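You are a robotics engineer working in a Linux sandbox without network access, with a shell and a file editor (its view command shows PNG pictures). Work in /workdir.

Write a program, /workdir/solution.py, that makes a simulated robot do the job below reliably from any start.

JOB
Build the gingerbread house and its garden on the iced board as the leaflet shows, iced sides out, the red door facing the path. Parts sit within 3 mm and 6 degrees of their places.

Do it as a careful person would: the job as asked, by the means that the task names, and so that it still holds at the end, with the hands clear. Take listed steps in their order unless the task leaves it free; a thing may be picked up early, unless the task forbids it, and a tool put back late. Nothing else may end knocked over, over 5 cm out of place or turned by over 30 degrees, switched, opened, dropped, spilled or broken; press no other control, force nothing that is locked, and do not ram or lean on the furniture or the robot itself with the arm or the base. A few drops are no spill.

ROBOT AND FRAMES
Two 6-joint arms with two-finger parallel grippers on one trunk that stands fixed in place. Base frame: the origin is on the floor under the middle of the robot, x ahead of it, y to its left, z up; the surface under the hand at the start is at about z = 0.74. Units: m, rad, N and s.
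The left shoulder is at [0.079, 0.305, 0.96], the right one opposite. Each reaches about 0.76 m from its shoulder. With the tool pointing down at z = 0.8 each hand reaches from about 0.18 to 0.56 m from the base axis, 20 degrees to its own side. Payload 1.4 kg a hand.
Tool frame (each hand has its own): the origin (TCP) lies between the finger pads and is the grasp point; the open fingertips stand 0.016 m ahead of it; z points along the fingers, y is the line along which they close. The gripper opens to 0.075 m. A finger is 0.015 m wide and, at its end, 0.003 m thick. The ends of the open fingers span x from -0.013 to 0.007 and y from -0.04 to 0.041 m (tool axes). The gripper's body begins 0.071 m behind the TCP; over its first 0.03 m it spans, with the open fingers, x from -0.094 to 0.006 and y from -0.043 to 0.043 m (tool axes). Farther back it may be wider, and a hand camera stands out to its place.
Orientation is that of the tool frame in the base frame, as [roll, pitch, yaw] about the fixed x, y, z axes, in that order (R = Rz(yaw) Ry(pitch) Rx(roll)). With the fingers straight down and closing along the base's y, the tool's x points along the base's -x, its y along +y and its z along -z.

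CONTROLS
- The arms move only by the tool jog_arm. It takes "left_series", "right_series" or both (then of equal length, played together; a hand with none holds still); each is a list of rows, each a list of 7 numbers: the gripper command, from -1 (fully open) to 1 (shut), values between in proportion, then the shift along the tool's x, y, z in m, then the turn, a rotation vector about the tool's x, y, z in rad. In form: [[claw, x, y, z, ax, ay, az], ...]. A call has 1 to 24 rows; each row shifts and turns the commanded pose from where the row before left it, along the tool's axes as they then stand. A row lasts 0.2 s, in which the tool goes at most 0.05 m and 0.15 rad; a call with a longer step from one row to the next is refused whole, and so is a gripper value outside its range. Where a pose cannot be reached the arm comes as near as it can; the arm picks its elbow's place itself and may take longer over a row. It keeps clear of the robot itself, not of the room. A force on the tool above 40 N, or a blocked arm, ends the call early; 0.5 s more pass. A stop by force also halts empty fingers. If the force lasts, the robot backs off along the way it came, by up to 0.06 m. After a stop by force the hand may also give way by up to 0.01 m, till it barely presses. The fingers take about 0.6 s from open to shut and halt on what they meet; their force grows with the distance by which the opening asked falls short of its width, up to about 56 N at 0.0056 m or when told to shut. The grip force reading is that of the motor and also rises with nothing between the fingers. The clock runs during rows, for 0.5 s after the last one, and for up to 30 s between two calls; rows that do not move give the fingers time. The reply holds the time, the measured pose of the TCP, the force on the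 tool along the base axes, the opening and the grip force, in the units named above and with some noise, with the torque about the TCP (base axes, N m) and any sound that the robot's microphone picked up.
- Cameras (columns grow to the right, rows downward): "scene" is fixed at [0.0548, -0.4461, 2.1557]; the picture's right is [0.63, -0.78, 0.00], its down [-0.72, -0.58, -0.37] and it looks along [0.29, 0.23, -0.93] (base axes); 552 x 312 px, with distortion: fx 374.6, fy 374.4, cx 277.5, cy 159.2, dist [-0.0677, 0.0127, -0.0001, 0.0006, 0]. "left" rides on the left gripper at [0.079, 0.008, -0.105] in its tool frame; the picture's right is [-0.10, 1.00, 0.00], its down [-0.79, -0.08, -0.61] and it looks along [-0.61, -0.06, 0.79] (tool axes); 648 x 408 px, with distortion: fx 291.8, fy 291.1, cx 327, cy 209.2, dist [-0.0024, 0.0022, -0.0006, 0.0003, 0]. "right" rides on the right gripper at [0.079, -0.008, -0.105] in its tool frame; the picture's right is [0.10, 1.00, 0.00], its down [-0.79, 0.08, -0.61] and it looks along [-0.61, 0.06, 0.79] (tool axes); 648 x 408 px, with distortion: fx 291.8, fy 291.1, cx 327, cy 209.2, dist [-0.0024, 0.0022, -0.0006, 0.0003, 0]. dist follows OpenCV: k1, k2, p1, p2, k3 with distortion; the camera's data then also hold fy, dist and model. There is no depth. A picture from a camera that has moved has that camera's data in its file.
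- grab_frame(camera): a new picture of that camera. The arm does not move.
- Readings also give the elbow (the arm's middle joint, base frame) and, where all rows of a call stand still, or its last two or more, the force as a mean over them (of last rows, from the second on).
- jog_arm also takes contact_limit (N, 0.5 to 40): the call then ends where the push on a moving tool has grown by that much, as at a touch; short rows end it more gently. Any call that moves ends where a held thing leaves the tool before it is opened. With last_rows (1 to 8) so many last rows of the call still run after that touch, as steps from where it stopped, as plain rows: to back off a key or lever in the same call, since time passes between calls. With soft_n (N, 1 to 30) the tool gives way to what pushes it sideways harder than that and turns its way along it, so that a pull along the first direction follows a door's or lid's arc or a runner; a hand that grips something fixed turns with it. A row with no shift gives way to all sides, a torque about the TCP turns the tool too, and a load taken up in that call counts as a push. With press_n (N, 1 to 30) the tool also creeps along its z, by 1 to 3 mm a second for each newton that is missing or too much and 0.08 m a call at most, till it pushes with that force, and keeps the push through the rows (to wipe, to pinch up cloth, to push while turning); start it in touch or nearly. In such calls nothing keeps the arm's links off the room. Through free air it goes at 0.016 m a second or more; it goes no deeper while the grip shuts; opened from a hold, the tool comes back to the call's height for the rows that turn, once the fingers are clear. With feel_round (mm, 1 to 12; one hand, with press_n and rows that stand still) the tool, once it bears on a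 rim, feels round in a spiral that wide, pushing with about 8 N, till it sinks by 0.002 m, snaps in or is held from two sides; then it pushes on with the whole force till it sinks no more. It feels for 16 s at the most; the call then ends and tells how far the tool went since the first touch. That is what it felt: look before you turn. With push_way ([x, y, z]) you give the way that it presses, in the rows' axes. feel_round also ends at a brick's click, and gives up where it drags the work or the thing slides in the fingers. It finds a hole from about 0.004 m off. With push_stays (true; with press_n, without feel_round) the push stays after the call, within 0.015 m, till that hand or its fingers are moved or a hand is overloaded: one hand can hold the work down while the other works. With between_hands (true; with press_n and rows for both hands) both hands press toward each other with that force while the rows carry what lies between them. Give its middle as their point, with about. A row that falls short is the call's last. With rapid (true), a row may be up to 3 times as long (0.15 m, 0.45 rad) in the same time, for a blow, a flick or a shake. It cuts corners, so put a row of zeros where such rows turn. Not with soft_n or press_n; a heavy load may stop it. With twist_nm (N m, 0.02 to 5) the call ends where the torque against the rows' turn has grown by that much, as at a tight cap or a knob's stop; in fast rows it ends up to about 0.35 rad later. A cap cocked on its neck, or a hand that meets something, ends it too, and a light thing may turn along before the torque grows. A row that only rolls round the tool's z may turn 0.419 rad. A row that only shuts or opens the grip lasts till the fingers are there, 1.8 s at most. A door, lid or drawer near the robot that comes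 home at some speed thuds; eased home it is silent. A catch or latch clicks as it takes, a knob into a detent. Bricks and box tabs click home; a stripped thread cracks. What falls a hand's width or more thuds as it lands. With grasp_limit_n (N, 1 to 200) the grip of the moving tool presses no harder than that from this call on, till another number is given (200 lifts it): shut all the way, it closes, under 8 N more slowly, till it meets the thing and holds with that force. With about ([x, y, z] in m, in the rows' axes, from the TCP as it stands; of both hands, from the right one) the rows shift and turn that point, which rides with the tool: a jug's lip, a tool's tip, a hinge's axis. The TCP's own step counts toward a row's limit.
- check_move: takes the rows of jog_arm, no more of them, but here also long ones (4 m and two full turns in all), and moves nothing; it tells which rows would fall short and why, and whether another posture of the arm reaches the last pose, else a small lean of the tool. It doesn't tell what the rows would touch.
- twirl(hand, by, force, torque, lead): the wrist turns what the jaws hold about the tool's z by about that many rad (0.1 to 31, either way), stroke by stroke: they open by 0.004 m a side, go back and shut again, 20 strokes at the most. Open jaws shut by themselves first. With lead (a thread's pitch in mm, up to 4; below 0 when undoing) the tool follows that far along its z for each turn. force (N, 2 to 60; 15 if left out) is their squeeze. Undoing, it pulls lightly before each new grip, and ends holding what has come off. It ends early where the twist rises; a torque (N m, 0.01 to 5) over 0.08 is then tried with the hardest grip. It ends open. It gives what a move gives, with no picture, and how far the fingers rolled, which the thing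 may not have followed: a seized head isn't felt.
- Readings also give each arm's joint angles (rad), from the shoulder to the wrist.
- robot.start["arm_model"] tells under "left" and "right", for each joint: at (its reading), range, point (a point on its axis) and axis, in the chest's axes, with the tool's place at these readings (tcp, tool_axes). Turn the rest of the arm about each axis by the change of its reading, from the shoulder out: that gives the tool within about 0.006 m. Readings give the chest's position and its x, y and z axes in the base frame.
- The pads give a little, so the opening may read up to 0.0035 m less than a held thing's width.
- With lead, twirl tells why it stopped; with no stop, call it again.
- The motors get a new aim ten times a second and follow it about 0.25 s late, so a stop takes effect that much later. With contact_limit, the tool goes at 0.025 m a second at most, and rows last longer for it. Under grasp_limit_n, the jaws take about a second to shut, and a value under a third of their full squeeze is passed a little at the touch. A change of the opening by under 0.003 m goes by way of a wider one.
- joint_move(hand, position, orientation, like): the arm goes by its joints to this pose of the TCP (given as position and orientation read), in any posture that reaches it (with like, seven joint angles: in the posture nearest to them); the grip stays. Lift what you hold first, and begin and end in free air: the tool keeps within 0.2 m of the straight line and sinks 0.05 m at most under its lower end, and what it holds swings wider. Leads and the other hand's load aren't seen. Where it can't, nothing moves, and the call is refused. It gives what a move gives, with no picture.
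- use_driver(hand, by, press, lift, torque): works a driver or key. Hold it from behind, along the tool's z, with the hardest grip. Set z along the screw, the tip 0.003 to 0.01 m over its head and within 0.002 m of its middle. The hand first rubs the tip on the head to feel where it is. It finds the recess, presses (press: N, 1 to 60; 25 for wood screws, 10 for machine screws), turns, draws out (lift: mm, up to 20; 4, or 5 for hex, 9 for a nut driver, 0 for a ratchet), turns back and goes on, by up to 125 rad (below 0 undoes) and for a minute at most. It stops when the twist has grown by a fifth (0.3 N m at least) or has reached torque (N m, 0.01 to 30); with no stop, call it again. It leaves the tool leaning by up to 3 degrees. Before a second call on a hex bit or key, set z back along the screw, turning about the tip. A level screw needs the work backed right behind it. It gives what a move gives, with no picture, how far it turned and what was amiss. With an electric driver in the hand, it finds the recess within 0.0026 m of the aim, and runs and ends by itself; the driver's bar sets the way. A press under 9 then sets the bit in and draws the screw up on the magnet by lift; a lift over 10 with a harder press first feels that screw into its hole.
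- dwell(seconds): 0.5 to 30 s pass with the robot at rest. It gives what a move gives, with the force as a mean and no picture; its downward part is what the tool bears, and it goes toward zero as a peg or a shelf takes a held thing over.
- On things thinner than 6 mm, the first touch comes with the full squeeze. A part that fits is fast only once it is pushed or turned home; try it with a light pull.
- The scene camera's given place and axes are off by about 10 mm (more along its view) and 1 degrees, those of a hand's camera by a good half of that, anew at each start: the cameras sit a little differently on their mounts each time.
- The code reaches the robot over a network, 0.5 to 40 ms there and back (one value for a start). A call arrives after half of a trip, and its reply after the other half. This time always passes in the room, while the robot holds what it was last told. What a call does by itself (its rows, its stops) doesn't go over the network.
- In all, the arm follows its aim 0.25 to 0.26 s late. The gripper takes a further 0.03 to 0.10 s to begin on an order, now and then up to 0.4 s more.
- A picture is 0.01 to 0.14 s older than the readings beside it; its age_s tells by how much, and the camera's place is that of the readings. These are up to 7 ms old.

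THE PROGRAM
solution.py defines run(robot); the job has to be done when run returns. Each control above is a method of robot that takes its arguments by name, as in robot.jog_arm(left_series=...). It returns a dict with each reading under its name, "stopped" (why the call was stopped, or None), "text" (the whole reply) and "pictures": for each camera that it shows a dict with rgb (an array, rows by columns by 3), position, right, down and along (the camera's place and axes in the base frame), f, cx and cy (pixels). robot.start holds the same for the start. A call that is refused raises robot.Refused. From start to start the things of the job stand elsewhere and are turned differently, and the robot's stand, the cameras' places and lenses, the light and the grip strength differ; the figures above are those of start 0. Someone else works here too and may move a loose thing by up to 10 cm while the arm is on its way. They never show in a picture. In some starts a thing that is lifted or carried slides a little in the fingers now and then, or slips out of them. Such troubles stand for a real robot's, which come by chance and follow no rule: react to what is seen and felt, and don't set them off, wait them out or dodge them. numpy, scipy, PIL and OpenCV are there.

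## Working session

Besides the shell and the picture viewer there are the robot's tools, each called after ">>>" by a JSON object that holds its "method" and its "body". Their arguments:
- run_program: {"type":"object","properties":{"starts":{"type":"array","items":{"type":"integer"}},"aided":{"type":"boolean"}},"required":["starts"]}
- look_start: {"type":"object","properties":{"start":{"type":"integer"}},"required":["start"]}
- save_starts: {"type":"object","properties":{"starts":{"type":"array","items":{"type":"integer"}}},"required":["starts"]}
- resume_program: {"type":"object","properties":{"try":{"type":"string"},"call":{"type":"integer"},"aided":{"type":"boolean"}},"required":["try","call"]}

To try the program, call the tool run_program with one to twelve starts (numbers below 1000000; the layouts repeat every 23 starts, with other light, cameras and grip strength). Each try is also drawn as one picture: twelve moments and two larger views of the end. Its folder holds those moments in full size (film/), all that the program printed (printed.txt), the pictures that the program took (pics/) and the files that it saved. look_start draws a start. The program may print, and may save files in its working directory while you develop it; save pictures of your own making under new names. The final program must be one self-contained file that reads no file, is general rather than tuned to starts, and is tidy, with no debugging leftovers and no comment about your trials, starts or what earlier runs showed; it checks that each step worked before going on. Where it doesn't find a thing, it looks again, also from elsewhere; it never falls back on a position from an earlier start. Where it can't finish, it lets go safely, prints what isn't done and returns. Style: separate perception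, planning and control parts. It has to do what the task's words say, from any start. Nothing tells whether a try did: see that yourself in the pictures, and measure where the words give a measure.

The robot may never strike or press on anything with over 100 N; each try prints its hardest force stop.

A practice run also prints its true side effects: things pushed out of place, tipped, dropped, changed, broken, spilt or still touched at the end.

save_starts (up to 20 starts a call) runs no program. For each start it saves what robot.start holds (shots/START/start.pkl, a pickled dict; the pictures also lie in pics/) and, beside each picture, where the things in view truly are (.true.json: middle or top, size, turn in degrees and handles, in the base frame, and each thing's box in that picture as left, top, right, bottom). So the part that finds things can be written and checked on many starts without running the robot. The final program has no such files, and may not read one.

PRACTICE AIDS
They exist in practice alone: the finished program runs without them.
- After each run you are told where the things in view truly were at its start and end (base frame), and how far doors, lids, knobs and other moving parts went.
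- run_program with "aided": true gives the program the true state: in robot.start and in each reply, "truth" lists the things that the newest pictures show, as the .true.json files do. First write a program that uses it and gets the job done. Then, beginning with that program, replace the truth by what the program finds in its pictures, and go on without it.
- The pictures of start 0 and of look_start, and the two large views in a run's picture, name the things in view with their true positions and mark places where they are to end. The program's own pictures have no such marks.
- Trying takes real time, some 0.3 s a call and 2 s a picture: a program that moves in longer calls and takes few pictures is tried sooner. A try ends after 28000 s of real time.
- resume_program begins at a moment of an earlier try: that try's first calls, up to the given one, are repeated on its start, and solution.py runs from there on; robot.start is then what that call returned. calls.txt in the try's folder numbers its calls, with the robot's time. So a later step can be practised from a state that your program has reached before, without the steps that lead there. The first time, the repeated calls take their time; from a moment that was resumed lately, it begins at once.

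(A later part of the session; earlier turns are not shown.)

>>> {"method": "resume_program", "body": {"try": "008_start2", "call": 10}}

```text
start 2: the program ran to its end; ended at 177 s after 132 calls; force stops 0; side effects: gb cane is still touched; picture: runs/021_start2/film.png
truly, at the start (base frame, m): gingerbread door gable middle [0.514, 0.335, 0.806], turned -79.0 degrees; gingerbread window gable middle [0.542, 0.195, 0.806], turned -79.0 degrees; gingerbread side wall middle [0.408, 0.313, 0.775], turned -79.0 degrees; gingerbread side wall middle [0.436, 0.174, 0.775], turned -79.0 degrees; gingerbread roof panel middle [0.461, 0.324, 0.79], turned -79.0 degrees; gingerbread roof panel middle [0.489, 0.185, 0.79], turned -79.0 degrees; peppermint stick middle [0.53, -0.442, 0.771], turned -8.0 degrees; tall gingerbread tree middle [0.49, -0.358, 0.791], turned -98.0 degrees; small gingerbread tree middle [0.481, -0.432, 0.781], turned -98.0 degrees; gingerbread fence middle [0.437, -0.349, 0.769], turned -98.0 degrees; gingerbread fence middle [0.427, -0.427, 0.769], turned -98.0 degrees; candy cane middle [0.418, -0.491, 0.784], turned -98.0 degrees; candy cane middle [0.47, -0.508, 0.784], turned -98.0 degrees; wall panel rack middle [0.475, 0.254, 0.749], turned -79.0 degrees; garden piece rack middle [0.478, -0.435, 0.755], turned -98.0 degrees
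truly, at the end (base frame, m): gingerbread door gable middle [0.514, 0.335, 0.806], turned -79.0 degrees; gingerbread window gable middle [0.542, 0.195, 0.806], turned -79.0 degrees; gingerbread side wall middle [0.408, 0.313, 0.775], turned -79.0 degrees; gingerbread side wall middle [0.436, 0.174, 0.775], turned -79.0 degrees; gingerbread roof panel middle [0.461, 0.324, 0.79], turned -79.0 degrees; gingerbread roof panel middle [0.489, 0.185, 0.79], turned -79.0 degrees; peppermint stick middle [0.53, -0.442, 0.771], turned -8.0 degrees; tall gingerbread tree middle [0.49, -0.358, 0.791], turned -98.0 degrees; small gingerbread tree middle [0.48, -0.432, 0.781], turned -98.0 degrees; gingerbread fence middle [0.437, -0.349, 0.769], turned -98.0 degrees; gingerbread fence middle [0.427, -0.427, 0.769], turned -98.0 degrees; candy cane middle [0.417, -0.491, 0.784], turned -98.0 degrees; candy cane middle [0.47, -0.508, 0.784], turned -98.0 degrees; garden piece rack middle [0.478, -0.435, 0.755], turned -98.0 degrees; gingerbread leaflet middle [0.784, -0.348, 0.873], turned -93.0 degrees; iced house board middle [0.505, -0.1, 0.753], turned -90.0 degrees
  fit0 N 13r: garden rack 219/0.10, small tree 262/0.76, fence 90/0.87, cane 141/0.88, cane 139/0.90, stick 373/0.70 | right hand 1.3/8, garden rack 1.7/1
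   fit1 F 16r: garden rack 157/0.25, small tree 455/0.80, fence 131/0.67, cane 192/0.76, cane 207/0.83, stick 308/0.75 | 
  grasp offset [-0.29  0.05 -0.32 -1.38 -2.15 -0.7 ]
== call 18 t=44 real=16 at cane
8.2: 14.4 > 8.3 0.1N 0.9s | 8.2: 14.4 > 8.7 0.1N 0.7s | 8.2: 13.8 > 8.0 1.3N 1.0s | 8.2: 14.1 > 8.1 0.1N 1.0s | 8.2: 14.2 > 8.5 0.1N 0.9s | 7.9: 14.4 > 8.8 0.2N 0.9s | 7.9: 13.6 > 8.0 4.5N 0.9s | 7.9: 13.8 > 8.1 1.4N 0.8s | 7.9: 13.9 > 8.1 0.1N 5.6s | 7.9: 14.2 > 8.2 0.1N 0.9s | 7.6: 14.4 > 7.6 7.3N 0.9s | 7.6: 13.8 > 7.9 2.3N 5.5s | 7.6: 14.1 > 8.3 1.1N 0.8s | 7.6: 14.0 > 8.5 0.0N 1.7s | 7.6: 13.4 > 8.1 4.7N 1.0s | 7.3: 13.8 > 7.8 7.3N 1.4s | 7.3: 13.8 > 14.3 0.1N 1.6s | 7.3: 13.8 > 7.4 40.7N 0.7s | 7.3: 14.4 > 7.8 8.2N 0.8s | 7.3: 14.0 > 14.0 0.0N 1.7s | 7.0: 14.8 > 7.3 43.2N 0.9s | 7.0: 14.4 > 7.9 7.7N 0.9s | 7.0: 13.7 > 7.1 41.5N 1.1s | 7.0: 14.2 > 7.9 8.7N 1.0s | 7.0: 14.0 > 7.2 41.8N 1.2s | 6.7: 14.2 > 7.9 7.8N 0.9s | 6.7: 14.1 > 7.3 42.0N 0.7s | 6.7: 14.1 > 7.7 8.0N 0.8s | 6.7: 13.8 > 7.2 42.0N 1.2s | 6.7: 14.3 > 7.9 8.5N 1.0s | 6.4: 13.9 > 7.5 12.3N 0.9s | 6.4: 13.6 > 7.3 42.5N 1.1s | 6.4: 14.0 > 7.0 43.1N 1.2s | 6.4: 14.2 > 6.9 43.3N 1.2s | 6.4: 14.1 > 7.0 43.2N 1.2s | 6.1: 14.1 > 6.9 42.9N 0.9s | 6.1: 14.1 > 6.8 43.6N 1.1s | 6.1: 14.1 > 7.2 42.3N 1.1s | 6.1: 14.1 > 7.3 43.4N 1.2s | 6.1: 14.2 > 6.9 43.2N 1.2s | 5.8: 13.9 > 7.0 43.4N 0.9s | 5.8: 14.2 > 6.9 43.2N 0.7s | 5.8: 14.0 > 7.1 43.3N 1.1s | 5.8: 13.9 > 6.8 43.2N 1.2s | 5.8: 14.1 > 7.2 42.9N 0.9s | 5.5: 14.3 > 7.3 42.6N 0.9s | 5.5: 14.2 > 7.0 43.2N 1.3s | 5.5: 14.3 > 7.3 43.4N 0.7s | 5.5: 13.9 > 7.0 43.7N 1.2s | 5.5: 14.0 > 6.8 43.2N 1.0s | 5.2: 13.9 > 7.4 46.5N 0.9s | 5.2: 14.5 > 7.6 27.7N 1.2s | 5.2: 14.2 > 7.5 27.2N 1.2s | 5.2: 14.3 > 7.2 27.1N 1.5s | 5.2: 14.2 > 7.5 26.7N 1.5s | 4.5: 14.2 > 7.2 45.8N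 1.2s | 4.0: 14.1 > 7.1 46.0N 1.2s | 3.5: 14.3 > 7.3 47.7N 1.0s | 3.0: 14.0 > 7.1 47.0N 0.9s | 2.0: 14.2 > 7.5 29.1N 5.5s | 1.0: 14.3 > 7.0 57.2N 0.9s | 0.0: 14.1 > 6.7 57.1N 1.0s | == call 142 t=177 real=159 end; pictures 2
left flaws [ -0.3  -1.8  -2.5  12.5 -11.8   2.6  -0.7   2.9  -1.1 -19.5   7.8  74.6   2.8  -0.5   0.4   0.3  -0.    0.2] droop [-2.1  4.5 -1.7 -1.1 -0.2 -3.1]
right flaws [  0.5   3.9  -3.2  -4.2 -14.7   5.4   1.4   3.9  -2.5 -12.9  47.2  39.2   3.    0.2  -0.1   0.3   0.8   0.3] droop [-0.6 -3.5 -1.1 -2.7  2.4 -0. ]
```

```bash
cd /workdir; cat > solution.py <<'E'
import numpy as np
S=0.995
def run(robot):
    T=[robot.start['time']]
    def go(w,n=1):
        r=robot.jog_arm(left_series=[[1-2*w/75,0,0,0,0,0,0]]*n);dt=r['time']-T[0];T[0]=r['time']
        return r['left_grip_width']*1e3,r['left_finger_force'],dt,'heard' in r['text']
    def phase(n):
        R=np.array([go(w)[0] for w in (19,15)*n]);k=np.round((R-R[-1])/4/S)*4
        x=R-k*S
        for _ in range(3):
            m=np.median(x);x=x-np.round((x-m)/S)*S
        return x.mean(),x.std()
    best=3.0
    for trial in range(45):
        a,sd=phase(2)
        C=2*(a-S*np.arange(3,12))-10;F=6*(7.3-C);i=np.argmin(np.abs(F-best-1.5))
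        if not best-1<F[i]<best+5: go(8.8);continue
        a,sd=phase(4)
        C=2*(a-S*np.arange(3,12))-10;F=6*(7.3-C);i=np.argmin(np.abs(F-best-1.5))
        if not best-0.5<F[i]<best+4: go(8.8);continue
        b=go(C[i]+0.55);print('start %.2f sd %.2f ctrl %.2f predicted %.1f got %.1f %.1fN %.1fs'%(a,sd,C[i],F[i],*b[:3]),b[3])
        if b[3]: return
        best=max(best,b[1])
E
```

```text
(no output)
```

>>> {"method": "resume_program", "body": {"try": "008_start2", "call": 19}}

```text
start 2: the program ran to its end; ended at 588 s after 553 calls; force stops 0; side effects: gb front is still touched; picture: runs/022_start2/film.png
truly, at the start (base frame, m): gingerbread door gable middle [0.514, 0.335, 0.806], turned -79.0 degrees; gingerbread window gable middle [0.542, 0.195, 0.806], turned -79.0 degrees; gingerbread side wall middle [0.408, 0.313, 0.775], turned -79.0 degrees; gingerbread side wall middle [0.436, 0.174, 0.775], turned -79.0 degrees; gingerbread roof panel middle [0.461, 0.324, 0.79], turned -79.0 degrees; gingerbread roof panel middle [0.489, 0.185, 0.79], turned -79.0 degrees; peppermint stick middle [0.53, -0.442, 0.771], turned -8.0 degrees; tall gingerbread tree middle [0.49, -0.358, 0.791], turned -98.0 degrees; small gingerbread tree middle [0.481, -0.432, 0.781], turned -98.0 degrees; gingerbread fence middle [0.437, -0.349, 0.769], turned -98.0 degrees; gingerbread fence middle [0.427, -0.427, 0.769], turned -98.0 degrees; candy cane middle [0.418, -0.491, 0.784], turned -98.0 degrees; candy cane middle [0.47, -0.508, 0.784], turned -98.0 degrees; wall panel rack middle [0.475, 0.254, 0.749], turned -79.0 degrees; garden piece rack middle [0.478, -0.435, 0.755], turned -98.0 degrees
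truly, at the end (base frame, m): gingerbread door gable middle [0.515, 0.334, 0.807], turned -79.0 degrees; gingerbread window gable middle [0.542, 0.195, 0.806], turned -79.0 degrees; gingerbread side wall middle [0.409, 0.313, 0.775], turned -79.0 degrees; gingerbread side wall middle [0.437, 0.174, 0.775], turned -79.0 degrees; gingerbread roof panel middle [0.461, 0.324, 0.79], turned -79.0 degrees; gingerbread roof panel middle [0.49, 0.185, 0.79], turned -79.0 degrees; peppermint stick middle [0.53, -0.442, 0.771], turned -8.0 degrees; tall gingerbread tree middle [0.49, -0.358, 0.791], turned -98.0 degrees; small gingerbread tree middle [0.481, -0.432, 0.781], turned -98.0 degrees; gingerbread fence middle [0.437, -0.349, 0.769], turned -98.0 degrees; gingerbread fence middle [0.427, -0.427, 0.769], turned -98.0 degrees; candy cane middle [0.418, -0.491, 0.784], turned -98.0 degrees; candy cane middle [0.47, -0.508, 0.784], turned -98.0 degrees; wall panel rack middle [0.475, 0.254, 0.749], turned -79.0 degrees; garden piece rack middle [0.478, -0.435, 0.755], turned -98.0 degrees
.17 ctrl 5.92 predicted 8.3 got 7.1 5.9N 0.9s False
start 14.91 sd 0.20 ctrl 5.89 predicted 8.5 got 7.1 5.8N 0.7s False
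start 14.90 sd 0.17 ctrl 5.87 predicted 8.6 got 7.0 6.5N 0.9s False
start 14.87 sd 0.09 ctrl 5.81 predicted 8.9 got 7.0 6.1N 0.7s False
start 14.93 sd 0.12 ctrl 5.94 predicted 8.2 got 7.0 5.6N 1.0s False
start 14.82 sd 0.14 ctrl 5.72 predicted 9.5 got 7.1 5.9N 1.0s False
start 14.92 sd 0.06 ctrl 5.91 predicted 8.3 got 6.8 6.4N 0.9s False
start 14.98 sd 0.17 ctrl 6.04 predicted 7.6 got 6.9 5.7N 1.0s False
start 14.95 sd 0.12 ctrl 5.96 predicted 8.0 got 7.1 5.9N 0.9s False
start 14.97 sd 0.14 ctrl 6.02 predicted 7.7 got 7.0 6.1N 1.0s False
start 14.92 sd 0.16 ctrl 5.91 predicted 8.3 got 6.9 5.9N 0.9s False
start 14.97 sd 0.15 ctrl 6.02 predicted 7.7 got 7.1 5.9N 0.7s False
start 14.87 sd 0.18 ctrl 5.82 predicted 8.9 got 6.7 6.3N 1.4s False
start 14.98 sd 0.14 ctrl 6.04 predicted 7.6 got 6.9 6.0N 0.7s False
start 14.84 sd 0.18 ctrl 5.74 predicted 9.4 got 7.1 6.2N 1.0s False
start 14.97 sd 0.20 ctrl 6.02 predicted 7.7 got 6.9 6.9N 0.7s False
start 14.97 sd 0.20 ctrl 6.02 predicted 7.7 got 7.0 6.2N 1.0s False
start 14.94 sd 0.12 ctrl 5.94 predicted 8.2 got 6.9 6.0N 0.7s False
start 14.94 sd 0.09 ctrl 5.94 predicted 8.2 got 6.9 6.3N 0.9s False
start 14.90 sd 0.13 ctrl 5.87 predicted 8.6 got 7.2 6.3N 0.8s False
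start 14.94 sd 0.11 ctrl 5.94 predicted 8.2 got 7.0 6.1N 0.9s False
start 14.96 sd 0.10 ctrl 5.99 predicted 7.9 got 6.8 5.9N 0.8s False
start 14.94 sd 0.09 ctrl 5.94 predicted 8.2 got 6.7 5.9N 0.9s False
start 14.88 sd 0.10 ctrl 5.84 predicted 8.8 got 6.7 6.6N 1.0s False
start 14.90 sd 0.15 ctrl 5.86 predicted 8.6 got 7.2 6.3N 0.7s False
start 14.91 sd 0.11 ctrl 5.89 predicted 8.5 got 7.0 5.6N 0.8s False
start 14.84 sd 0.13 ctrl 5.74 predicted 9.4 got 7.0 6.1N 0.9s False
start 14.90 sd 0.11 ctrl 5.87 predicted 8.6 got 7.0 6.6N 1.0s False
start 14.98 sd 0.12 ctrl 6.04 predicted 7.6 got 6.8 5.9N 1.1s False
start 14.86 sd 0.15 ctrl 5.79 predicted 9.1 got 7.0 6.5N 1.0s False
start 14.86 sd 0.21 ctrl 5.79 predicted 9.1 got 6.8 6.4N 1.0s False
start 14.82 sd 0.18 ctrl 5.72 predicted 9.5 got 6.9 6.8N 0.9s False
start 14.92 sd 0.12 ctrl 5.91 predicted 8.3 got 6.9 6.3N 1.0s False
start 14.85 sd 0.09 ctrl 5.77 predicted 9.2 got 7.2 6.4N 0.9s False
start 14.97 sd 0.11 ctrl 6.01 predicted 7.7 got 6.7 6.3N 1.0s False
start 14.86 sd 0.08 ctrl 5.79 predicted 9.1 got 7.0 6.1N 0.9s False
start 14.85 sd 0.17 ctrl 5.77 predicted 9.2 got 7.1 6.4N 1.0s False
```

```bash
cd /workdir; cat > solution.py <<'E'
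import numpy as np
S=0.995
def run(robot):
    T=[robot.start['time']]
    def go(w,n=1):
        r=robot.jog_arm(left_series=[[1-2*w/75,0,0,0,0,0,0]]*n);dt=r['time']-T[0];T[0]=r['time']
        return r['left_grip_width']*1e3,r['left_finger_force'],dt,'heard' in r['text']
    def phase(n):
        R=np.array([go(w)[0] for w in (19,15)*n]);k=np.round((R-R[-1])/4/S)*4
        x=R-k*S
        for _ in range(3):
            m=np.median(x);x=x-np.round((x-m)/S)*S
        return x.mean(),x.std()
    last=6.0
    for trial in range(22):
        a,sd=phase(3)
        C=2*(a-S*np.arange(3,14))-10;i=np.argmin(np.abs(C-last+0.5))
        if not last-0.9<C[i]<last-0.15: go(9.2);continue
        b=go(C[i]+0.55);print('start %.2f ctrl %.2f got %.1f %.1fN %.1fs'%(a,C[i],*b[:3]),b[3])
        if b[3]: return
        last=C[i]
E
```

```text
(no output)
```

>>> {"method": "resume_program", "body": {"try": "008_start2", "call": 19}}

```text
start 2: the program ran to its end; ended at 124 s after 84 calls; force stops 0; side effects: gb front broken; bit~0/0 is still touched; bit~0/6 is still touched; picture: runs/023_start2/film.png
truly, at the start (base frame, m): gingerbread door gable middle [0.514, 0.335, 0.806], turned -79.0 degrees; gingerbread window gable middle [0.542, 0.195, 0.806], turned -79.0 degrees; gingerbread side wall middle [0.408, 0.313, 0.775], turned -79.0 degrees; gingerbread side wall middle [0.436, 0.174, 0.775], turned -79.0 degrees; gingerbread roof panel middle [0.461, 0.324, 0.79], turned -79.0 degrees; gingerbread roof panel middle [0.489, 0.185, 0.79], turned -79.0 degrees; peppermint stick middle [0.53, -0.442, 0.771], turned -8.0 degrees; tall gingerbread tree middle [0.49, -0.358, 0.791], turned -98.0 degrees; small gingerbread tree middle [0.481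, -0.432, 0.781], turned -98.0 degrees; gingerbread fence middle [0.437, -0.349, 0.769], turned -98.0 degrees; gingerbread fence middle [0.427, -0.427, 0.769], turned -98.0 degrees; candy cane middle [0.418, -0.491, 0.784], turned -98.0 degrees; candy cane middle [0.47, -0.508, 0.784], turned -98.0 degrees; wall panel rack middle [0.475, 0.254, 0.749], turned -79.0 degrees; garden piece rack middle [0.478, -0.435, 0.755], turned -98.0 degrees
truly, at the end (base frame, m): gingerbread door gable middle [-7.75, -0.25, -59.952], turned -79.0 degrees; gingerbread window gable middle [0.542, 0.195, 0.806], turned -79.0 degrees; gingerbread side wall middle [0.408, 0.313, 0.775], turned -79.0 degrees; gingerbread side wall middle [0.436, 0.174, 0.775], turned -79.0 degrees; gingerbread roof panel middle [0.461, 0.324, 0.79], turned -79.0 degrees; gingerbread roof panel middle [0.489, 0.185, 0.79], turned -79.0 degrees; peppermint stick middle [0.53, -0.442, 0.771], turned -8.0 degrees; tall gingerbread tree middle [0.49, -0.358, 0.791], turned -98.0 degrees; small gingerbread tree middle [0.481, -0.432, 0.781], turned -98.0 degrees; gingerbread fence middle [0.437, -0.349, 0.769], turned -98.0 degrees; gingerbread fence middle [0.427, -0.427, 0.769], turned -98.0 degrees; candy cane middle [0.418, -0.491, 0.784], turned -98.0 degrees; candy cane middle [0.47, -0.508, 0.784], turned -98.0 degrees; wall panel rack middle [0.475, 0.254, 0.749], turned -79.0 degrees; garden piece rack middle [0.478, -0.435, 0.755], turned -98.0 degrees
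start 14.73 ctrl 5.52 got 6.9 8.4N 0.7s False
start 15.46 ctrl 5.00 got 6.8 11.0N 0.9s False
start 15.18 ctrl 4.43 got 5.7 45.3N 1.0s True
```

```bash
cd /workdir && ls && wc -l src/* dev/*.py && cat src/10_geometry.py src/20_shape.py
```

```text
dev
pics
runs
shots
solution.py
src
start0
tmp
   146 src/10_geometry.py
   194 src/20_shape.py
   262 src/30_kit.py
   464 src/40_vision.py
   191 src/50_arm.py
    96 src/55_world.py
   211 src/60_plan.py
    98 src/62_paths.py
    91 src/70_motion.py
    55 src/80_task.py
    89 dev/base.py
    30 dev/bot.py
    13 dev/build.py
    83 dev/eng.py
    25 dev/ex1.py
    52 dev/ex2.py
    70 dev/ex3.py
    14 dev/ex4.py
    75 dev/hooks.py
    33 dev/kit0.py
    99 dev/kit1.py
    14 dev/layouts.py
    22 dev/lib.py
    19 dev/plot.py
    12 dev/view.py
    35 dev/x1.py
    24 dev/x2.py
  2517 total
import contextlib
import copy
import heapq
import itertools

import cv2
import numpy as np
from scipy.spatial.transform import Rotation

# ============================================================================
# Geometry
# ============================================================================

MM = 1e-3
DEG = np.pi / 180
TABLE_Z = 0.74


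def rot(vector):
    """Rotation matrix of a rotation vector."""
    return cv2.Rodrigues(np.asarray(vector, float))[0]


def rot_vector(matrix):
    return Rotation.from_matrix(matrix).as_rotvec()


def frame(position=(0, 0, 0), rotation=None):
    pose = np.eye(4)
    pose[:3, 3] = position
    if rotation is not None:
        pose[:3, :3] = rotation
    return pose


def shift(x=0.0, y=0.0, z=0.0):
    return frame((x, y, z))


def turn(x=0.0, y=0.0, z=0.0):
    return frame(rotation=rot((x, y, z)))


def shifts(vectors):
    """A stack of poses that only shift."""
    poses = np.tile(np.eye(4), np.shape(vectors)[:-1] + (1, 1))
    poses[..., :3, 3] = vectors
    return poses


def turns(axis, angles):
    """A stack of poses that only turn, about axis 0, 1 or 2."""
    poses = np.tile(np.eye(4), np.shape(angles) + (1, 1))
    i, j = (axis + 1) % 3, (axis + 2) % 3
    poses[..., i, i] = poses[..., j, j] = np.cos(angles)
    poses[..., j, i] = np.sin(angles)
    poses[..., i, j] = -poses[..., j, i]
    return poses


def inverse(pose):
    return np.linalg.inv(pose)


def apply(pose, points):
    return np.asarray(points) @ pose[:3, :3].T + pose[:3, 3]


def nudge(step):
    """Pose of a six-vector: shift, then rotation vector."""
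    return frame(step[:3], rot(step[3:]))


def offset(a, b):
    """Six-vector that leads from pose a to pose b, in the axes of a."""
    step = inverse(a) @ b
    return np.r_[step[:3, 3], rot_vector(step[:3, :3])]


def between(a, b, count):
    """Poses in even steps from a to b, without a itself."""
    step = offset(a, b)
    return np.array([a @ nudge(step * k / count) for k in range(1, count + 1)])


def orthonormal(matrix):
    u, _, vt = np.linalg.svd(matrix)
    return u @ vt


def heading(pose):
    return np.arctan2(pose[1, 0], pose[0, 0])


def norm(vector):
    return float(np.linalg.norm(vector))



class Boxes:
    """Oriented boxes; leading axes of the poses stand for alternatives."""

    def __init__(self, poses, halves):
        self.poses, self.halves = poses, halves

    def at(self, poses):
        return Boxes(np.asarray(poses)[..., None, :, :] @ self.poses, self.halves)

    @staticmethod
    def join(parts):
        return Boxes(np.concatenate([part.poses for part in parts], axis=-3),
                     np.concatenate([part.halves for part in parts]))

    def gap(self, fixed, horizon=0.04):
        """For each alternative, a lower bound on its distance from the fixed boxes."""
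        poses = self.poses.reshape(-1, len(self.halves), 4, 4)
        into = inverse(fixed.poses)
        gaps = np.full(len(poses), horizon)
        for first in range(0, len(poses), 200):
            part = poses[first:first + 200]
            centres = (part[..., 3] @ into[:, :3].reshape(-1, 4).T).reshape(part.shape[:2] + (-1, 3))
            outside = np.maximum(np.abs(centres) - fixed.halves, 0)
            reach = (np.linalg.norm(self.halves, axis=1) + horizon)[:, None]
            case, own, other = np.nonzero(np.einsum("...i,...i", outside, outside) < reach ** 2)
            np.minimum.at(gaps, first + case, separation(
                centres[case, own, other], into[other, :3, :3] @ part[case, own, :3, :3],
                self.halves[own], fixed.halves[other], horizon))
        return gaps.reshape(self.poses.shape[:-3])


def separation(centres, axes, halves, fixed_halves, horizon):
    """Widest gap along any separating axis, between boxes and boxes at the origin."""
    sizes = np.abs(axes)
    gaps = np.maximum(
        np.abs(centres) - fixed_halves - np.einsum("nij,nj->ni", sizes, halves),
        np.abs(np.einsum("nij,ni->nj", axes, centres)) - halves
        - np.einsum("nij,ni->nj", sizes, fixed_halves)).max(axis=1, initial=-1)
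    near = gaps < horizon
    axes = axes[near]
    ways = np.cross(np.eye(3)[None, :, None], axes.transpose(0, 2, 1)[:, None]).reshape(-1, 9, 3)
    ways /= np.maximum(np.linalg.norm(ways, axis=2, keepdims=True), 1e-9)
    skew = (np.abs(ways @ centres[near, :, None]) - np.abs(ways) @ fixed_halves[near, :, None]
            - np.abs(ways @ axes) @ halves[near, :, None])
    skew[np.abs(ways).sum(axis=2) < 0.5] = -1
    gaps[near] = np.maximum(gaps[near], skew[..., 0].max(axis=1, initial=-1))
    return gaps

# ============================================================================
# Shapes: faceted models, given in millimetres
# ============================================================================

PAINT = {  # colour under full light, RGB
    "dough": (165, 95, 52), "icing": (215, 202, 190), "red": (165, 38, 34),
    "green": (66, 112, 52), "yellow": (205, 155, 48), "blue": (85, 125, 170),
    "pane": (228, 175, 55), "snow": (232, 228, 224), "hole": (35, 25, 22),
    "button": (140, 100, 85), "slate": (62, 62, 68), "wood": (195, 150, 105),
    "metal": (72, 72, 72), "table": (120, 155, 136), "hidden": (90, 90, 90)}


def rectangle(x0, y0, x1, y1):
    return np.array([(x0, y0), (x1, y0), (x1, y1), (x0, y1)], float)


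def arc(x, y, rx, ry=None, start=0, stop=360, count=10):
    closed = stop - start == 360
    angle = np.linspace(start, stop, count, endpoint=not closed) * DEG
    return np.c_[x + rx * np.cos(angle), y + (ry or rx) * np.sin(angle)]


def ribbon(line, width):
    """Outline of a stroke along a polyline."""
    line = np.asarray(line, float)
    steps = np.diff(line, axis=0)
    steps /= np.linalg.norm(steps, axis=1, keepdims=True)
    along = (np.r_[steps[:1], steps] + np.r_[steps, steps[-1:]]) / 2
    along /= np.sum(along ** 2, axis=1, keepdims=True)
    side = along[:, ::-1] * (width / 2, -width / 2)
    return np.r_[line + side, (line - side)[::-1]]


def mirrored(half):
    """Full outline from its right half, listed from bottom to top."""
    half = np.asarray(half, float)
    return np.r_[half, (half[half[:, 0] > 0] * (-1, 1))[::-1]]


def anticlockwise(loop):
    loop = np.asarray(loop, float)
    ahead = np.roll(loop, -1, axis=0)
    area = np.sum(loop[:, 0] * ahead[:, 1] - loop[:, 1] * ahead[:, 0])
    return loop if area > 0 else loop[::-1]


def inset(loop, by):
    loop = anticlockwise(loop)
    return ribbon(np.r_[loop[-1:], loop, loop[:1]], 2 * by)[-2:len(loop) + 2:-1]


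def cut(polygon, level, sign):
    """The part of a polygon whose last coordinate lies to one side of a level."""
    kept = []
    for a, b in zip(polygon, np.roll(polygon, -1, axis=0)):
        over_a, over_b = sign * (a[-1] - level), sign * (b[-1] - level)
        if over_a >= 0:
            kept.append(a)
        if over_a * over_b < 0:
            kept.append(a + (b - a) * over_a / (over_a - over_b))
    return np.array(kept)


class Shape:
    """Flat faces for drawing, and convex blocks for keeping clear."""

    def __init__(self):
        self.faces = []
        self.blocks = []
        self.loops = []

    def face(self, loops, paint):
        """A face; its first loop runs anticlockwise seen from outside."""
        self.faces.append(([np.asarray(loop, float) * MM for loop in loops], paint))

    def loft(self, rings, paint, caps=True):
        """Skin over rings of points; paint may depend on ring and corner."""
        for level, (low, high) in enumerate(zip(rings, rings[1:])):
            for i in range(len(low)):
                j = (i + 1) % len(low)
                colour = paint(level, i) if callable(paint) else paint
                self.face([[low[i], low[j], high[j], high[i]]], colour)
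        if caps:
            colour = paint(0, 0) if callable(paint) else paint
            self.face([rings[0][::-1]], colour)
            self.face([rings[-1]], colour)

    def box(self, low, high, paint, solid=True):
        outline = rectangle(low[0], low[1], high[0], high[1])
        self.loft([lying(outline, low[2]), lying(outline, high[2])], paint)
        if solid:
            self.block(low, high)

    def block(self, low, high, lean=0.0):
        """A box to keep clear of, leaning about the y axis."""
        low, high = np.array(low) * MM, np.array(high) * MM
        self.blocks.append((turn(y=lean) @ frame((low + high) / 2), (high - low) / 2))

    def panel(self, outline, holes=()):
        """A biscuit that stands in the x-z plane; its iced side faces -y."""
        self.loops = loops = [anticlockwise(outline)] + [anticlockwise(h)[::-1] for h in holes]
        for loop in loops:
            self.loft([standing(loop, THICK / 2), standing(loop, -THICK / 2)], "dough", caps=False)
        self.face([standing(loop, -THICK / 2) for loop in loops], "dough")
        self.face([standing(loop, THICK / 2)[::-1] for loop in loops], "dough")

    def ice(self, outline, paint, height=0.4):
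        """A flat patch of icing on a biscuit."""
        self.face([standing(anticlockwise(outline), -THICK / 2 - height)], paint)

    def pipe(self, line, width, height, paint="icing"):
        """A raised line of icing on a biscuit."""
        count = len(line)
        foot = standing(ribbon(line, width), -THICK / 2)
        crest = standing(ribbon(line, 0.55 * width), -THICK / 2 - height)
        rings = [(foot[-1 - i], crest[-1 - i], crest[i], foot[i]) for i in range(count)]
        for near, far in zip(rings, rings[1:]):
            for i in range(3):
                self.face([[near[i], near[i + 1], far[i + 1], far[i]]], paint)

    def sweet(self, x, z, paint, radius, height):
        """A round sweet on a biscuit."""
        self.loft([standing(arc(x, z, r * radius, count=8), -THICK / 2 - h * height)
                   for r, h in ((1.03, 0), (0.9, 0.55), (0.5, 0.95))], paint)

    def candy(self, centres, sides, radius, phase):
        """A red and white twisted rod along a line in the x-z plane."""
        angle = np.linspace(0, 2 * np.pi, 13)
        steps = np.linalg.norm(np.diff(centres, axis=0), axis=1)
        grid = []
        for centre, side, run in zip(centres, sides, np.r_[0, np.cumsum(steps)]):
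            ring = np.outer(np.cos(angle), side) + np.outer(np.sin(angle), (0, 1, 0))
            grid.append(np.c_[centre + 1.012 * radius * ring, (run + phase) / STRIPE - 2 * angle / np.pi])
        for low, high in zip(grid, grid[1:]):
            for i in range(12):
                quad = np.array([low[i], low[i + 1], high[i + 1], high[i]])
                for band in range(int(np.floor(quad[:, 3].min())), int(np.ceil(quad[:, 3].max()))):
                    strip = cut(cut(quad, band, 1), band + 1, -1)
                    if len(strip) > 2:
                        self.face([strip[:, :3]], "red" if band % 2 else "icing")
        self.face([grid[0][:0:-1, :3]], "icing")
        self.face([grid[-1][1:, :3]], "icing")

    def finish(self):
        """Pack the faces into arrays."""
        starts, ends, owners, normals, centres = [], [], [], [], []
        for index, (loops, _) in enumerate(self.faces):
            for loop in loops:
                starts.append(loop)
                ends.append(np.roll(loop, -1, axis=0))
                owners.append(np.full(len(loop), index))
            normal = np.cross(loops[0], np.roll(loops[0], -1, axis=0)).sum(axis=0)
            normals.append(normal / (norm(normal) + 1e-15))
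            centres.append(loops[0].mean(axis=0))
        self.starts, self.ends = np.concatenate(starts), np.concatenate(ends)
        self.owners = np.concatenate(owners)
        self.normals, self.centres = np.array(normals), np.array(centres)
        self.boxes = Boxes(*map(np.array, zip(*self.blocks)))
        self.paints = np.array([list(PAINT).index(paint) for _, paint in self.faces])
        return self


def lying(outline, z):
    return np.c_[outline, np.full(len(outline), float(z))]


def standing(outline, y):
    return np.c_[outline[:, 0], np.full(len(outline), float(y)), outline[:, 1]]


class Body:
    """A thing in a tree of poses."""

    def __init__(self, name, shape=None, parent=None, local=None):
        self.name, self.shape, self.parent = name, shape, parent
        self.local = np.eye(4) if local is None else local

    @property
    def pose(self):
        return self.local if self.parent is None else self.parent.pose @ self.local

    def rides_on(self, other):
        return self is other or (self.parent is not None and self.parent.rides_on(other))

    def move(self, step):
        self.local = self.local @ nudge(step)

    def attach(self, parent):
        """Hang the body on another parent without moving it."""
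        pose = self.pose
        self.parent = parent
        self.local = pose if parent is None else inverse(parent.pose) @ pose
```

```bash
cd /workdir && cat src/30_kit.py
```

```text
# ============================================================================
# The kit: its pieces, their places in the racks and on the board
# ============================================================================
# A piece stands in its x-z plane with its iced side towards -y. The board's and
# the racks' frames lie in the middle of their tops, x to the right, y away.

THICK = 6.7
STRIPE = 9.19
TENON = 11.3
APEX = 107.8
SWEET = (2.37, 2.2)
BOARD_Z, RACK_Z = 0.765, 0.758


def slab(shape, x0, z0, x1, z1, lean=0.0):
    shape.block((x0, -THICK / 2, z0), (x1, THICK / 2, z1), lean * DEG)


def gable_shape(door):
    def on_slope(run, rise):
        return (run + rise) * 0.5 ** 0.5, APEX + (rise - run) * 0.5 ** 0.5

    shape = Shape()
    shape.panel(mirrored([
        (25, -TENON), (25, 0), (57.8, 0), (57.8, APEX - 57.8), (47.1, APEX - 47.1), (47.1, 28.8),
        (37.5, 28.8), (37.5, APEX - 37.5), on_slope(37.15, 0), on_slope(37.15, 6), on_slope(35.9, 11.5),
        on_slope(25.3, 11.5), on_slope(24.05, 6), on_slope(24.05, 0), (0, APEX)]))
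    shape.pipe([(-31.4, 69.3), (0, 100.5), (31.4, 69.3)], 1.6, 1.6)
    if door:
        doorway = np.r_[[(13, 0)], arc(0, 29.9, 13, None, 0, 180, 9), [(-13, 0)]]
        shape.ice(doorway, "red")
        shape.pipe(doorway, 2.1, 1.6)
        shape.pipe(arc(0, 68.35, 9.05, None, 0, 359.9, 13), 3.2, 1.9, "green")
        for k, paint in enumerate(("red", "green", "yellow", "red")):
            for side in (-1, 1):
                shape.sweet(side * 23.5, 10 + 11.9 * k, paint, *SWEET)
        shape.sweet(7.05, 19.3, "yellow", 2, 2.2)
    else:
        shape.ice(arc(0, 48.05, 16.1, count=18), "pane")
        for line in (arc(0, 48.05, 16.1, None, 0, 359.9, 19),
                     [(-16.1, 48.05), (16.1, 48.05)], [(0, 31.95), (0, 64.15)]):
            shape.pipe(line, 2.1, 1.6)
        for k in range(-2, 3):
            shape.sweet(12.1 * k, 13.7, "icing", *SWEET)
    slab(shape, -57.8, 0, 57.8, 28.8)
    slab(shape, -37.5, 28.8, 37.5, APEX - 37.5)
    peak = APEX * 0.5 ** 0.5
    slab(shape, -peak, peak - 53, 53 - peak, peak, 45)
    slab(shape, 24 - peak, peak, 37.2 - peak, peak + 11.5, 45)
    slab(shape, peak - 37.2, peak, peak - 24, peak + 11.5, -45)
    slab(shape, -57.8, 28.8, -47.1, 60)
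    slab(shape, 47.1, 28.8, 57.8, 60)
    slab(shape, -25, -TENON, 25, 0)
    return shape.finish()


def wall_shape():
    shape = Shape()
    shape.panel(mirrored([(35.6, 0), (35.6, 31.5), (44.9, 31.5), (44.9, 0), (55.9, 0), (55.9, 58)]))
    for x in (-16.15, 16.15):
        shape.ice(rectangle(x - 8.9, 18.2, x + 8.9, 37.8), "pane")
        for k in (-1, 0, 1):
            shape.pipe([(x + 8.9 * k, 17.5), (x + 8.9 * k, 38.5)], 2.1, 1.6)
            shape.pipe([(x - 9.6, 28 + 9.8 * k), (x + 9.6, 28 + 9.8 * k)], 2.1, 1.6)
    slab(shape, -55.9, 0, 55.9, 58)
    return shape.finish()


def roof_shape():
    shape = Shape()
    shape.panel(rectangle(-62, 0, 62, 88), [rectangle(35.2 * k, 49.2, 45.3 * k, 65.6) for k in (-1, 1)])
    for z, paint, count in ((79.7, "green", 6), (62.55, "red", 3), (44.5, "yellow", 6),
                            (29.6, "green", 6), (15.2, "red", 6)):
        for x in 19.16 * (np.arange(count) - (count - 1) / 2):
            shape.pipe(arc(x, z, 9.85, 10.0, 180, 360, 7), 1.6, 1.6)
            shape.sweet(x, z - 2.2, paint, *SWEET)
    slab(shape, -62, 0, 62, 88)
    return shape.finish()


def tree_shape(crown, paint, sweets, sweet_paints):
    shape = Shape()
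    height = crown[-1][1]
    shape.panel(mirrored([(8, -TENON), (8, 0)] + crown[:-1] + [(1.45, height)]))
    shape.ice(inset(mirrored(crown[:-1] + [(0, height + 2.4)]), 1.6), paint)
    for (x, z), sweet_paint in zip(sweets, itertools.cycle(sweet_paints)):
        shape.sweet(x, z, sweet_paint, *SWEET)
    for (wide, low), (_, high) in zip(crown[::2], crown[1::2]):
        slab(shape, -wide, low, wide, (low + high) / 2)
        slab(shape, -0.7 * wide, (low + high) / 2, 0.7 * wide, high)
    slab(shape, -8, -TENON, 8, 0)
    return shape.finish()


def fence_shape():
    shape = Shape()
    shape.panel(mirrored([(18, -TENON), (18, 0), (30, 0), (30, 24.6), (22.5, 32.35),
                          (15, 24.6), (7.5, 32.35), (0, 24.6)]))
    for z in (8.7, 19.8):
        shape.pipe([(-27.2, z), (27.2, z)], 1.6, 1.6)
    for k in (-3, -1, 1, 3):
        shape.pipe([(7.55 * k, 3.7), (7.55 * k, 28.5)], 2.1, 1.6)
    slab(shape, -30, 0, 30, 32.4)
    slab(shape, -18, -TENON, 18, 0)
    return shape.finish()


def cane_shape():
    shape = Shape()
    angle = np.r_[0, np.linspace(0, np.pi, 9), np.pi]
    sides = np.c_[np.cos(angle), 0 * angle, -np.sin(angle)]
    hubs = np.c_[np.full(11, 10.06), np.zeros(11), np.r_[-12, np.full(9, 52.1), 50.2]]
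    shape.candy(hubs - 10.06 * sides, sides, 3.85, 16.3)
    shape.block((-3.9, -3.9, -12), (3.9, 3.9, 50))
    shape.block((-3.9, -3.9, 50), (24, 3.9, 66))
    return shape.finish()


def stick_shape():
    shape = Shape()
    shape.candy(np.array([(-60, 0, 0), (60, 0, 0)]), [(0, 0, -1)] * 2, 5.4, 17.2)
    shape.block((-60, -5.4, -5.4), (60, 5.4, 5.4))
    return shape.finish()


def board_shape():
    shape = Shape()
    shape.box((-137, -122, -25), (137, 122, -13), "slate")
    shape.loft([lying(rectangle(i - 125, i - 110, 125 - i, 110 - i), z)
                for i, z in ((0, -13), (0, -1.55), (1.55, 0))], "snow")
    shape.block((-125, -110, -13), (125, 110, 0))
    slots = [(0, -4.7, 25.8), (0, 75.8, 25.8)]
    for side in (-1, 1):
        slots += [(88.6 * side, -45, 8.5), (58.25 * side, -92.3, 18.6)]
        shape.face([lying(arc(34.25 * side, -54.05, 4.2, count=14), 0.05)], "hole")
    for x, y, half in slots:
        shape.face([lying(rectangle(x - half, y - 3.85, x + half, y + 3.85), 0.05)], "hole")
    for k in range(6):
        shape.face([lying(arc(3 * (-1) ** k, -21 - 15.57 * k, 5.8, count=14), 0.4)], "button")
    return shape.finish()


def rack_shape(half_length):
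    shape = Shape()
    shape.box((-half_length, -75, -18), (half_length, 75, 0), "wood")
    return shape.finish()


def leaflet_shape():
    shape = Shape()
    shape.box((-200, -1, 0), (200, 1, 286), "snow", solid=False)
    shape.block((-210, -5, 0), (210, 40, 296))
    return shape.finish()


def at(x, y, z=0.0, yaw=0.0):
    return shift(x * MM, y * MM, z * MM) @ turn(z=yaw * DEG)


def roof_place(side):
    return at(0, 35.55, APEX, 90 * side) @ turn(x=-45 * DEG) @ at(0, -THICK / 2, -88)


SHAPES = {
    "door gable": gable_shape(True), "window gable": gable_shape(False),
    "wall": wall_shape(), "roof": roof_shape(), "stick": stick_shape(),
    "cane": cane_shape(), "fence": fence_shape(),
    "tall tree": tree_shape(
        [(26.4, 0), (10.3, 29.1), (20.1, 29.1), (6, 54.1), (13.2, 54.1), (0, 78.4)], "green",
        [(0, 60.5), (5.8, 40.8), (-6.7, 36), (0, 23.5), (10.6, 11.6), (-11.9, 9.5)], ("yellow", "red")),
    "small tree": tree_shape(
        [(20.7, 0), (8.3, 21.4), (15.9, 21.4), (4.9, 40), (10.4, 40), (0, 57.8)], "icing",
        [(0, 45.3), (4.7, 30.9), (-5.4, 27.3), (0, 18.2), (8.5, 9.3), (-9.7, 7.5)], ("blue",))}

RACKS = {
    "panel rack": [
        ("door gable", at(-71.4, 54.2, 0.5)), ("window gable", at(71.4, 54.2, 0.5)),
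        ("roof", at(-71.4, 0, -11.5)), ("roof", at(71.4, 0, -11.5)),
        ("wall", at(-71.4, -54.2, -12)), ("wall", at(71.4, -54.2, -12))],
    "garden rack": [
        ("tall tree", at(-77.5, 2.3)), ("small tree", at(-3.5, 2.3)),
        ("fence", at(-79.8, -51.8, 0.5)), ("fence", at(-1.4, -51.8, 0.5)),
        ("cane", at(52.7, -52, -1.3) @ turn(y=0.05)), ("cane", at(62.7, 2, -1.3) @ turn(y=0.05)),
        ("stick", at(0, 52.4, 13.6))]}


class Place:
    """Where a piece goes on the board, and the straight way by which it gets there."""

    def __init__(self, name, kind, pose, way=(0, 0, 1), depth=TENON):
        self.name, self.kind, self.pose = name, kind, pose
        self.way, self.depth = np.array(way) / norm(way), depth * MM
        self.piece = None

    def poses(self):
        """All poses of the piece that look alike."""
        if self.kind != "stick":
            return self.pose[None]
        return np.array([self.pose @ turn(z=flip) @ turn(x=roll * DEG)
                         for flip in (0, np.pi) for roll in range(0, 360, 15)])


def leaflet_steps():
    return [
        Place("back gable", "window gable", at(0, 75.8, 0, 180)),
        Place("front gable", "door gable", at(0, -4.7)),
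        Place("left wall", "wall", at(-42.25, 35.55, 0, -90), depth=71),
        Place("right wall", "wall", at(42.25, 35.55, 0, 90), depth=71),
        Place("left roof", "roof", roof_place(-1), (-1, 0, 1)),
        Place("right roof", "roof", roof_place(1), (1, 0, 1)),
        Place("ridge", "stick", at(0, 35.55, 117, 90), depth=3),
        Place("left cane", "cane", at(-34.25, -54.05, 0, 180)),
        Place("right cane", "cane", at(34.25, -54.05)),
        Place("left tree", "tall tree", at(-88.6, -45)),
        Place("right tree", "small tree", at(88.6, -45)),
        Place("left fence", "fence", at(-58.25, -92.3)),
        Place("right fence", "fence", at(58.25, -92.3))]


def finger_shape(side):
    """A finger in the tool's axes; the inside of its tip lies at y = 0."""
    shape = Shape()
    z = np.array([-43.4, -31.4, -13.3, 16.0])
    front, back = np.full(4, 7.0), np.array([-68.2, -51.1, -35.5, -7.2])
    inner, outer = (16 - z) * 0.057, np.array([20.7, 15.9, 8.05, 2.45])
    a, b, c, d = (np.c_[x, side * y, z] for x, y in
                  ((front, inner), (front, outer), (back, outer), (back, inner)))
    faces = [np.r_[b, a[::-1]], np.r_[a, d[::-1]], [a[-1], b[-1], c[-1], d[-1]]]
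    faces += [[p[i], p[i + 1], q[i + 1], q[i]] for p, q in ((c, b), (d, c)) for i in range(3)]
    for face in faces:
        shape.face([np.array(face)[::side]], "metal")

    def span(x0, x1, y0, y1, z0, z1):
        return (x0, min(side * y0, side * y1), z0), (x1, max(side * y0, side * y1), z1)

    shape.box(*span(-94, 8, 1, 27, -69, -42.5), "hidden")
    shape.box(*span(-94, 8, -34, 28, -77, -68), "hidden", solid=False)
    shape.block(*span(-7, 7, 0, 5, 2, 16))
    shape.block(*span(-20, 7, 1, 8.5, -14, 2))
    shape.block(*span(-35, 7, 2, 14, -28, -14))
    shape.block(*span(-52, 7, 2, 20, -43, -28))
    shape.block(*span(-17, -3, 0.5, 8, -35, 6.5), 44 * DEG)
    shape.block(*span(-13, 3, 2, 20, -85, -35), 48 * DEG)
    return shape.finish()


def palm_shape():
    """The gripper's body, its motor and its camera."""
    shape = Shape()
    shape.box((-94, -48, -101), (7, 48, -75), "hidden")
    shape.box((-75, -31, -205), (-13, 31, -101), "hidden")
    shape.box((-13, -14, -135), (68, 14, -105), "hidden")
    shape.box((68, -22, -132), (100, 22, -98), "hidden")
    return shape.finish()


def hidden_box(low, high):
    shape = Shape()
    shape.box(low, high, "hidden")
    return shape.finish()
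```

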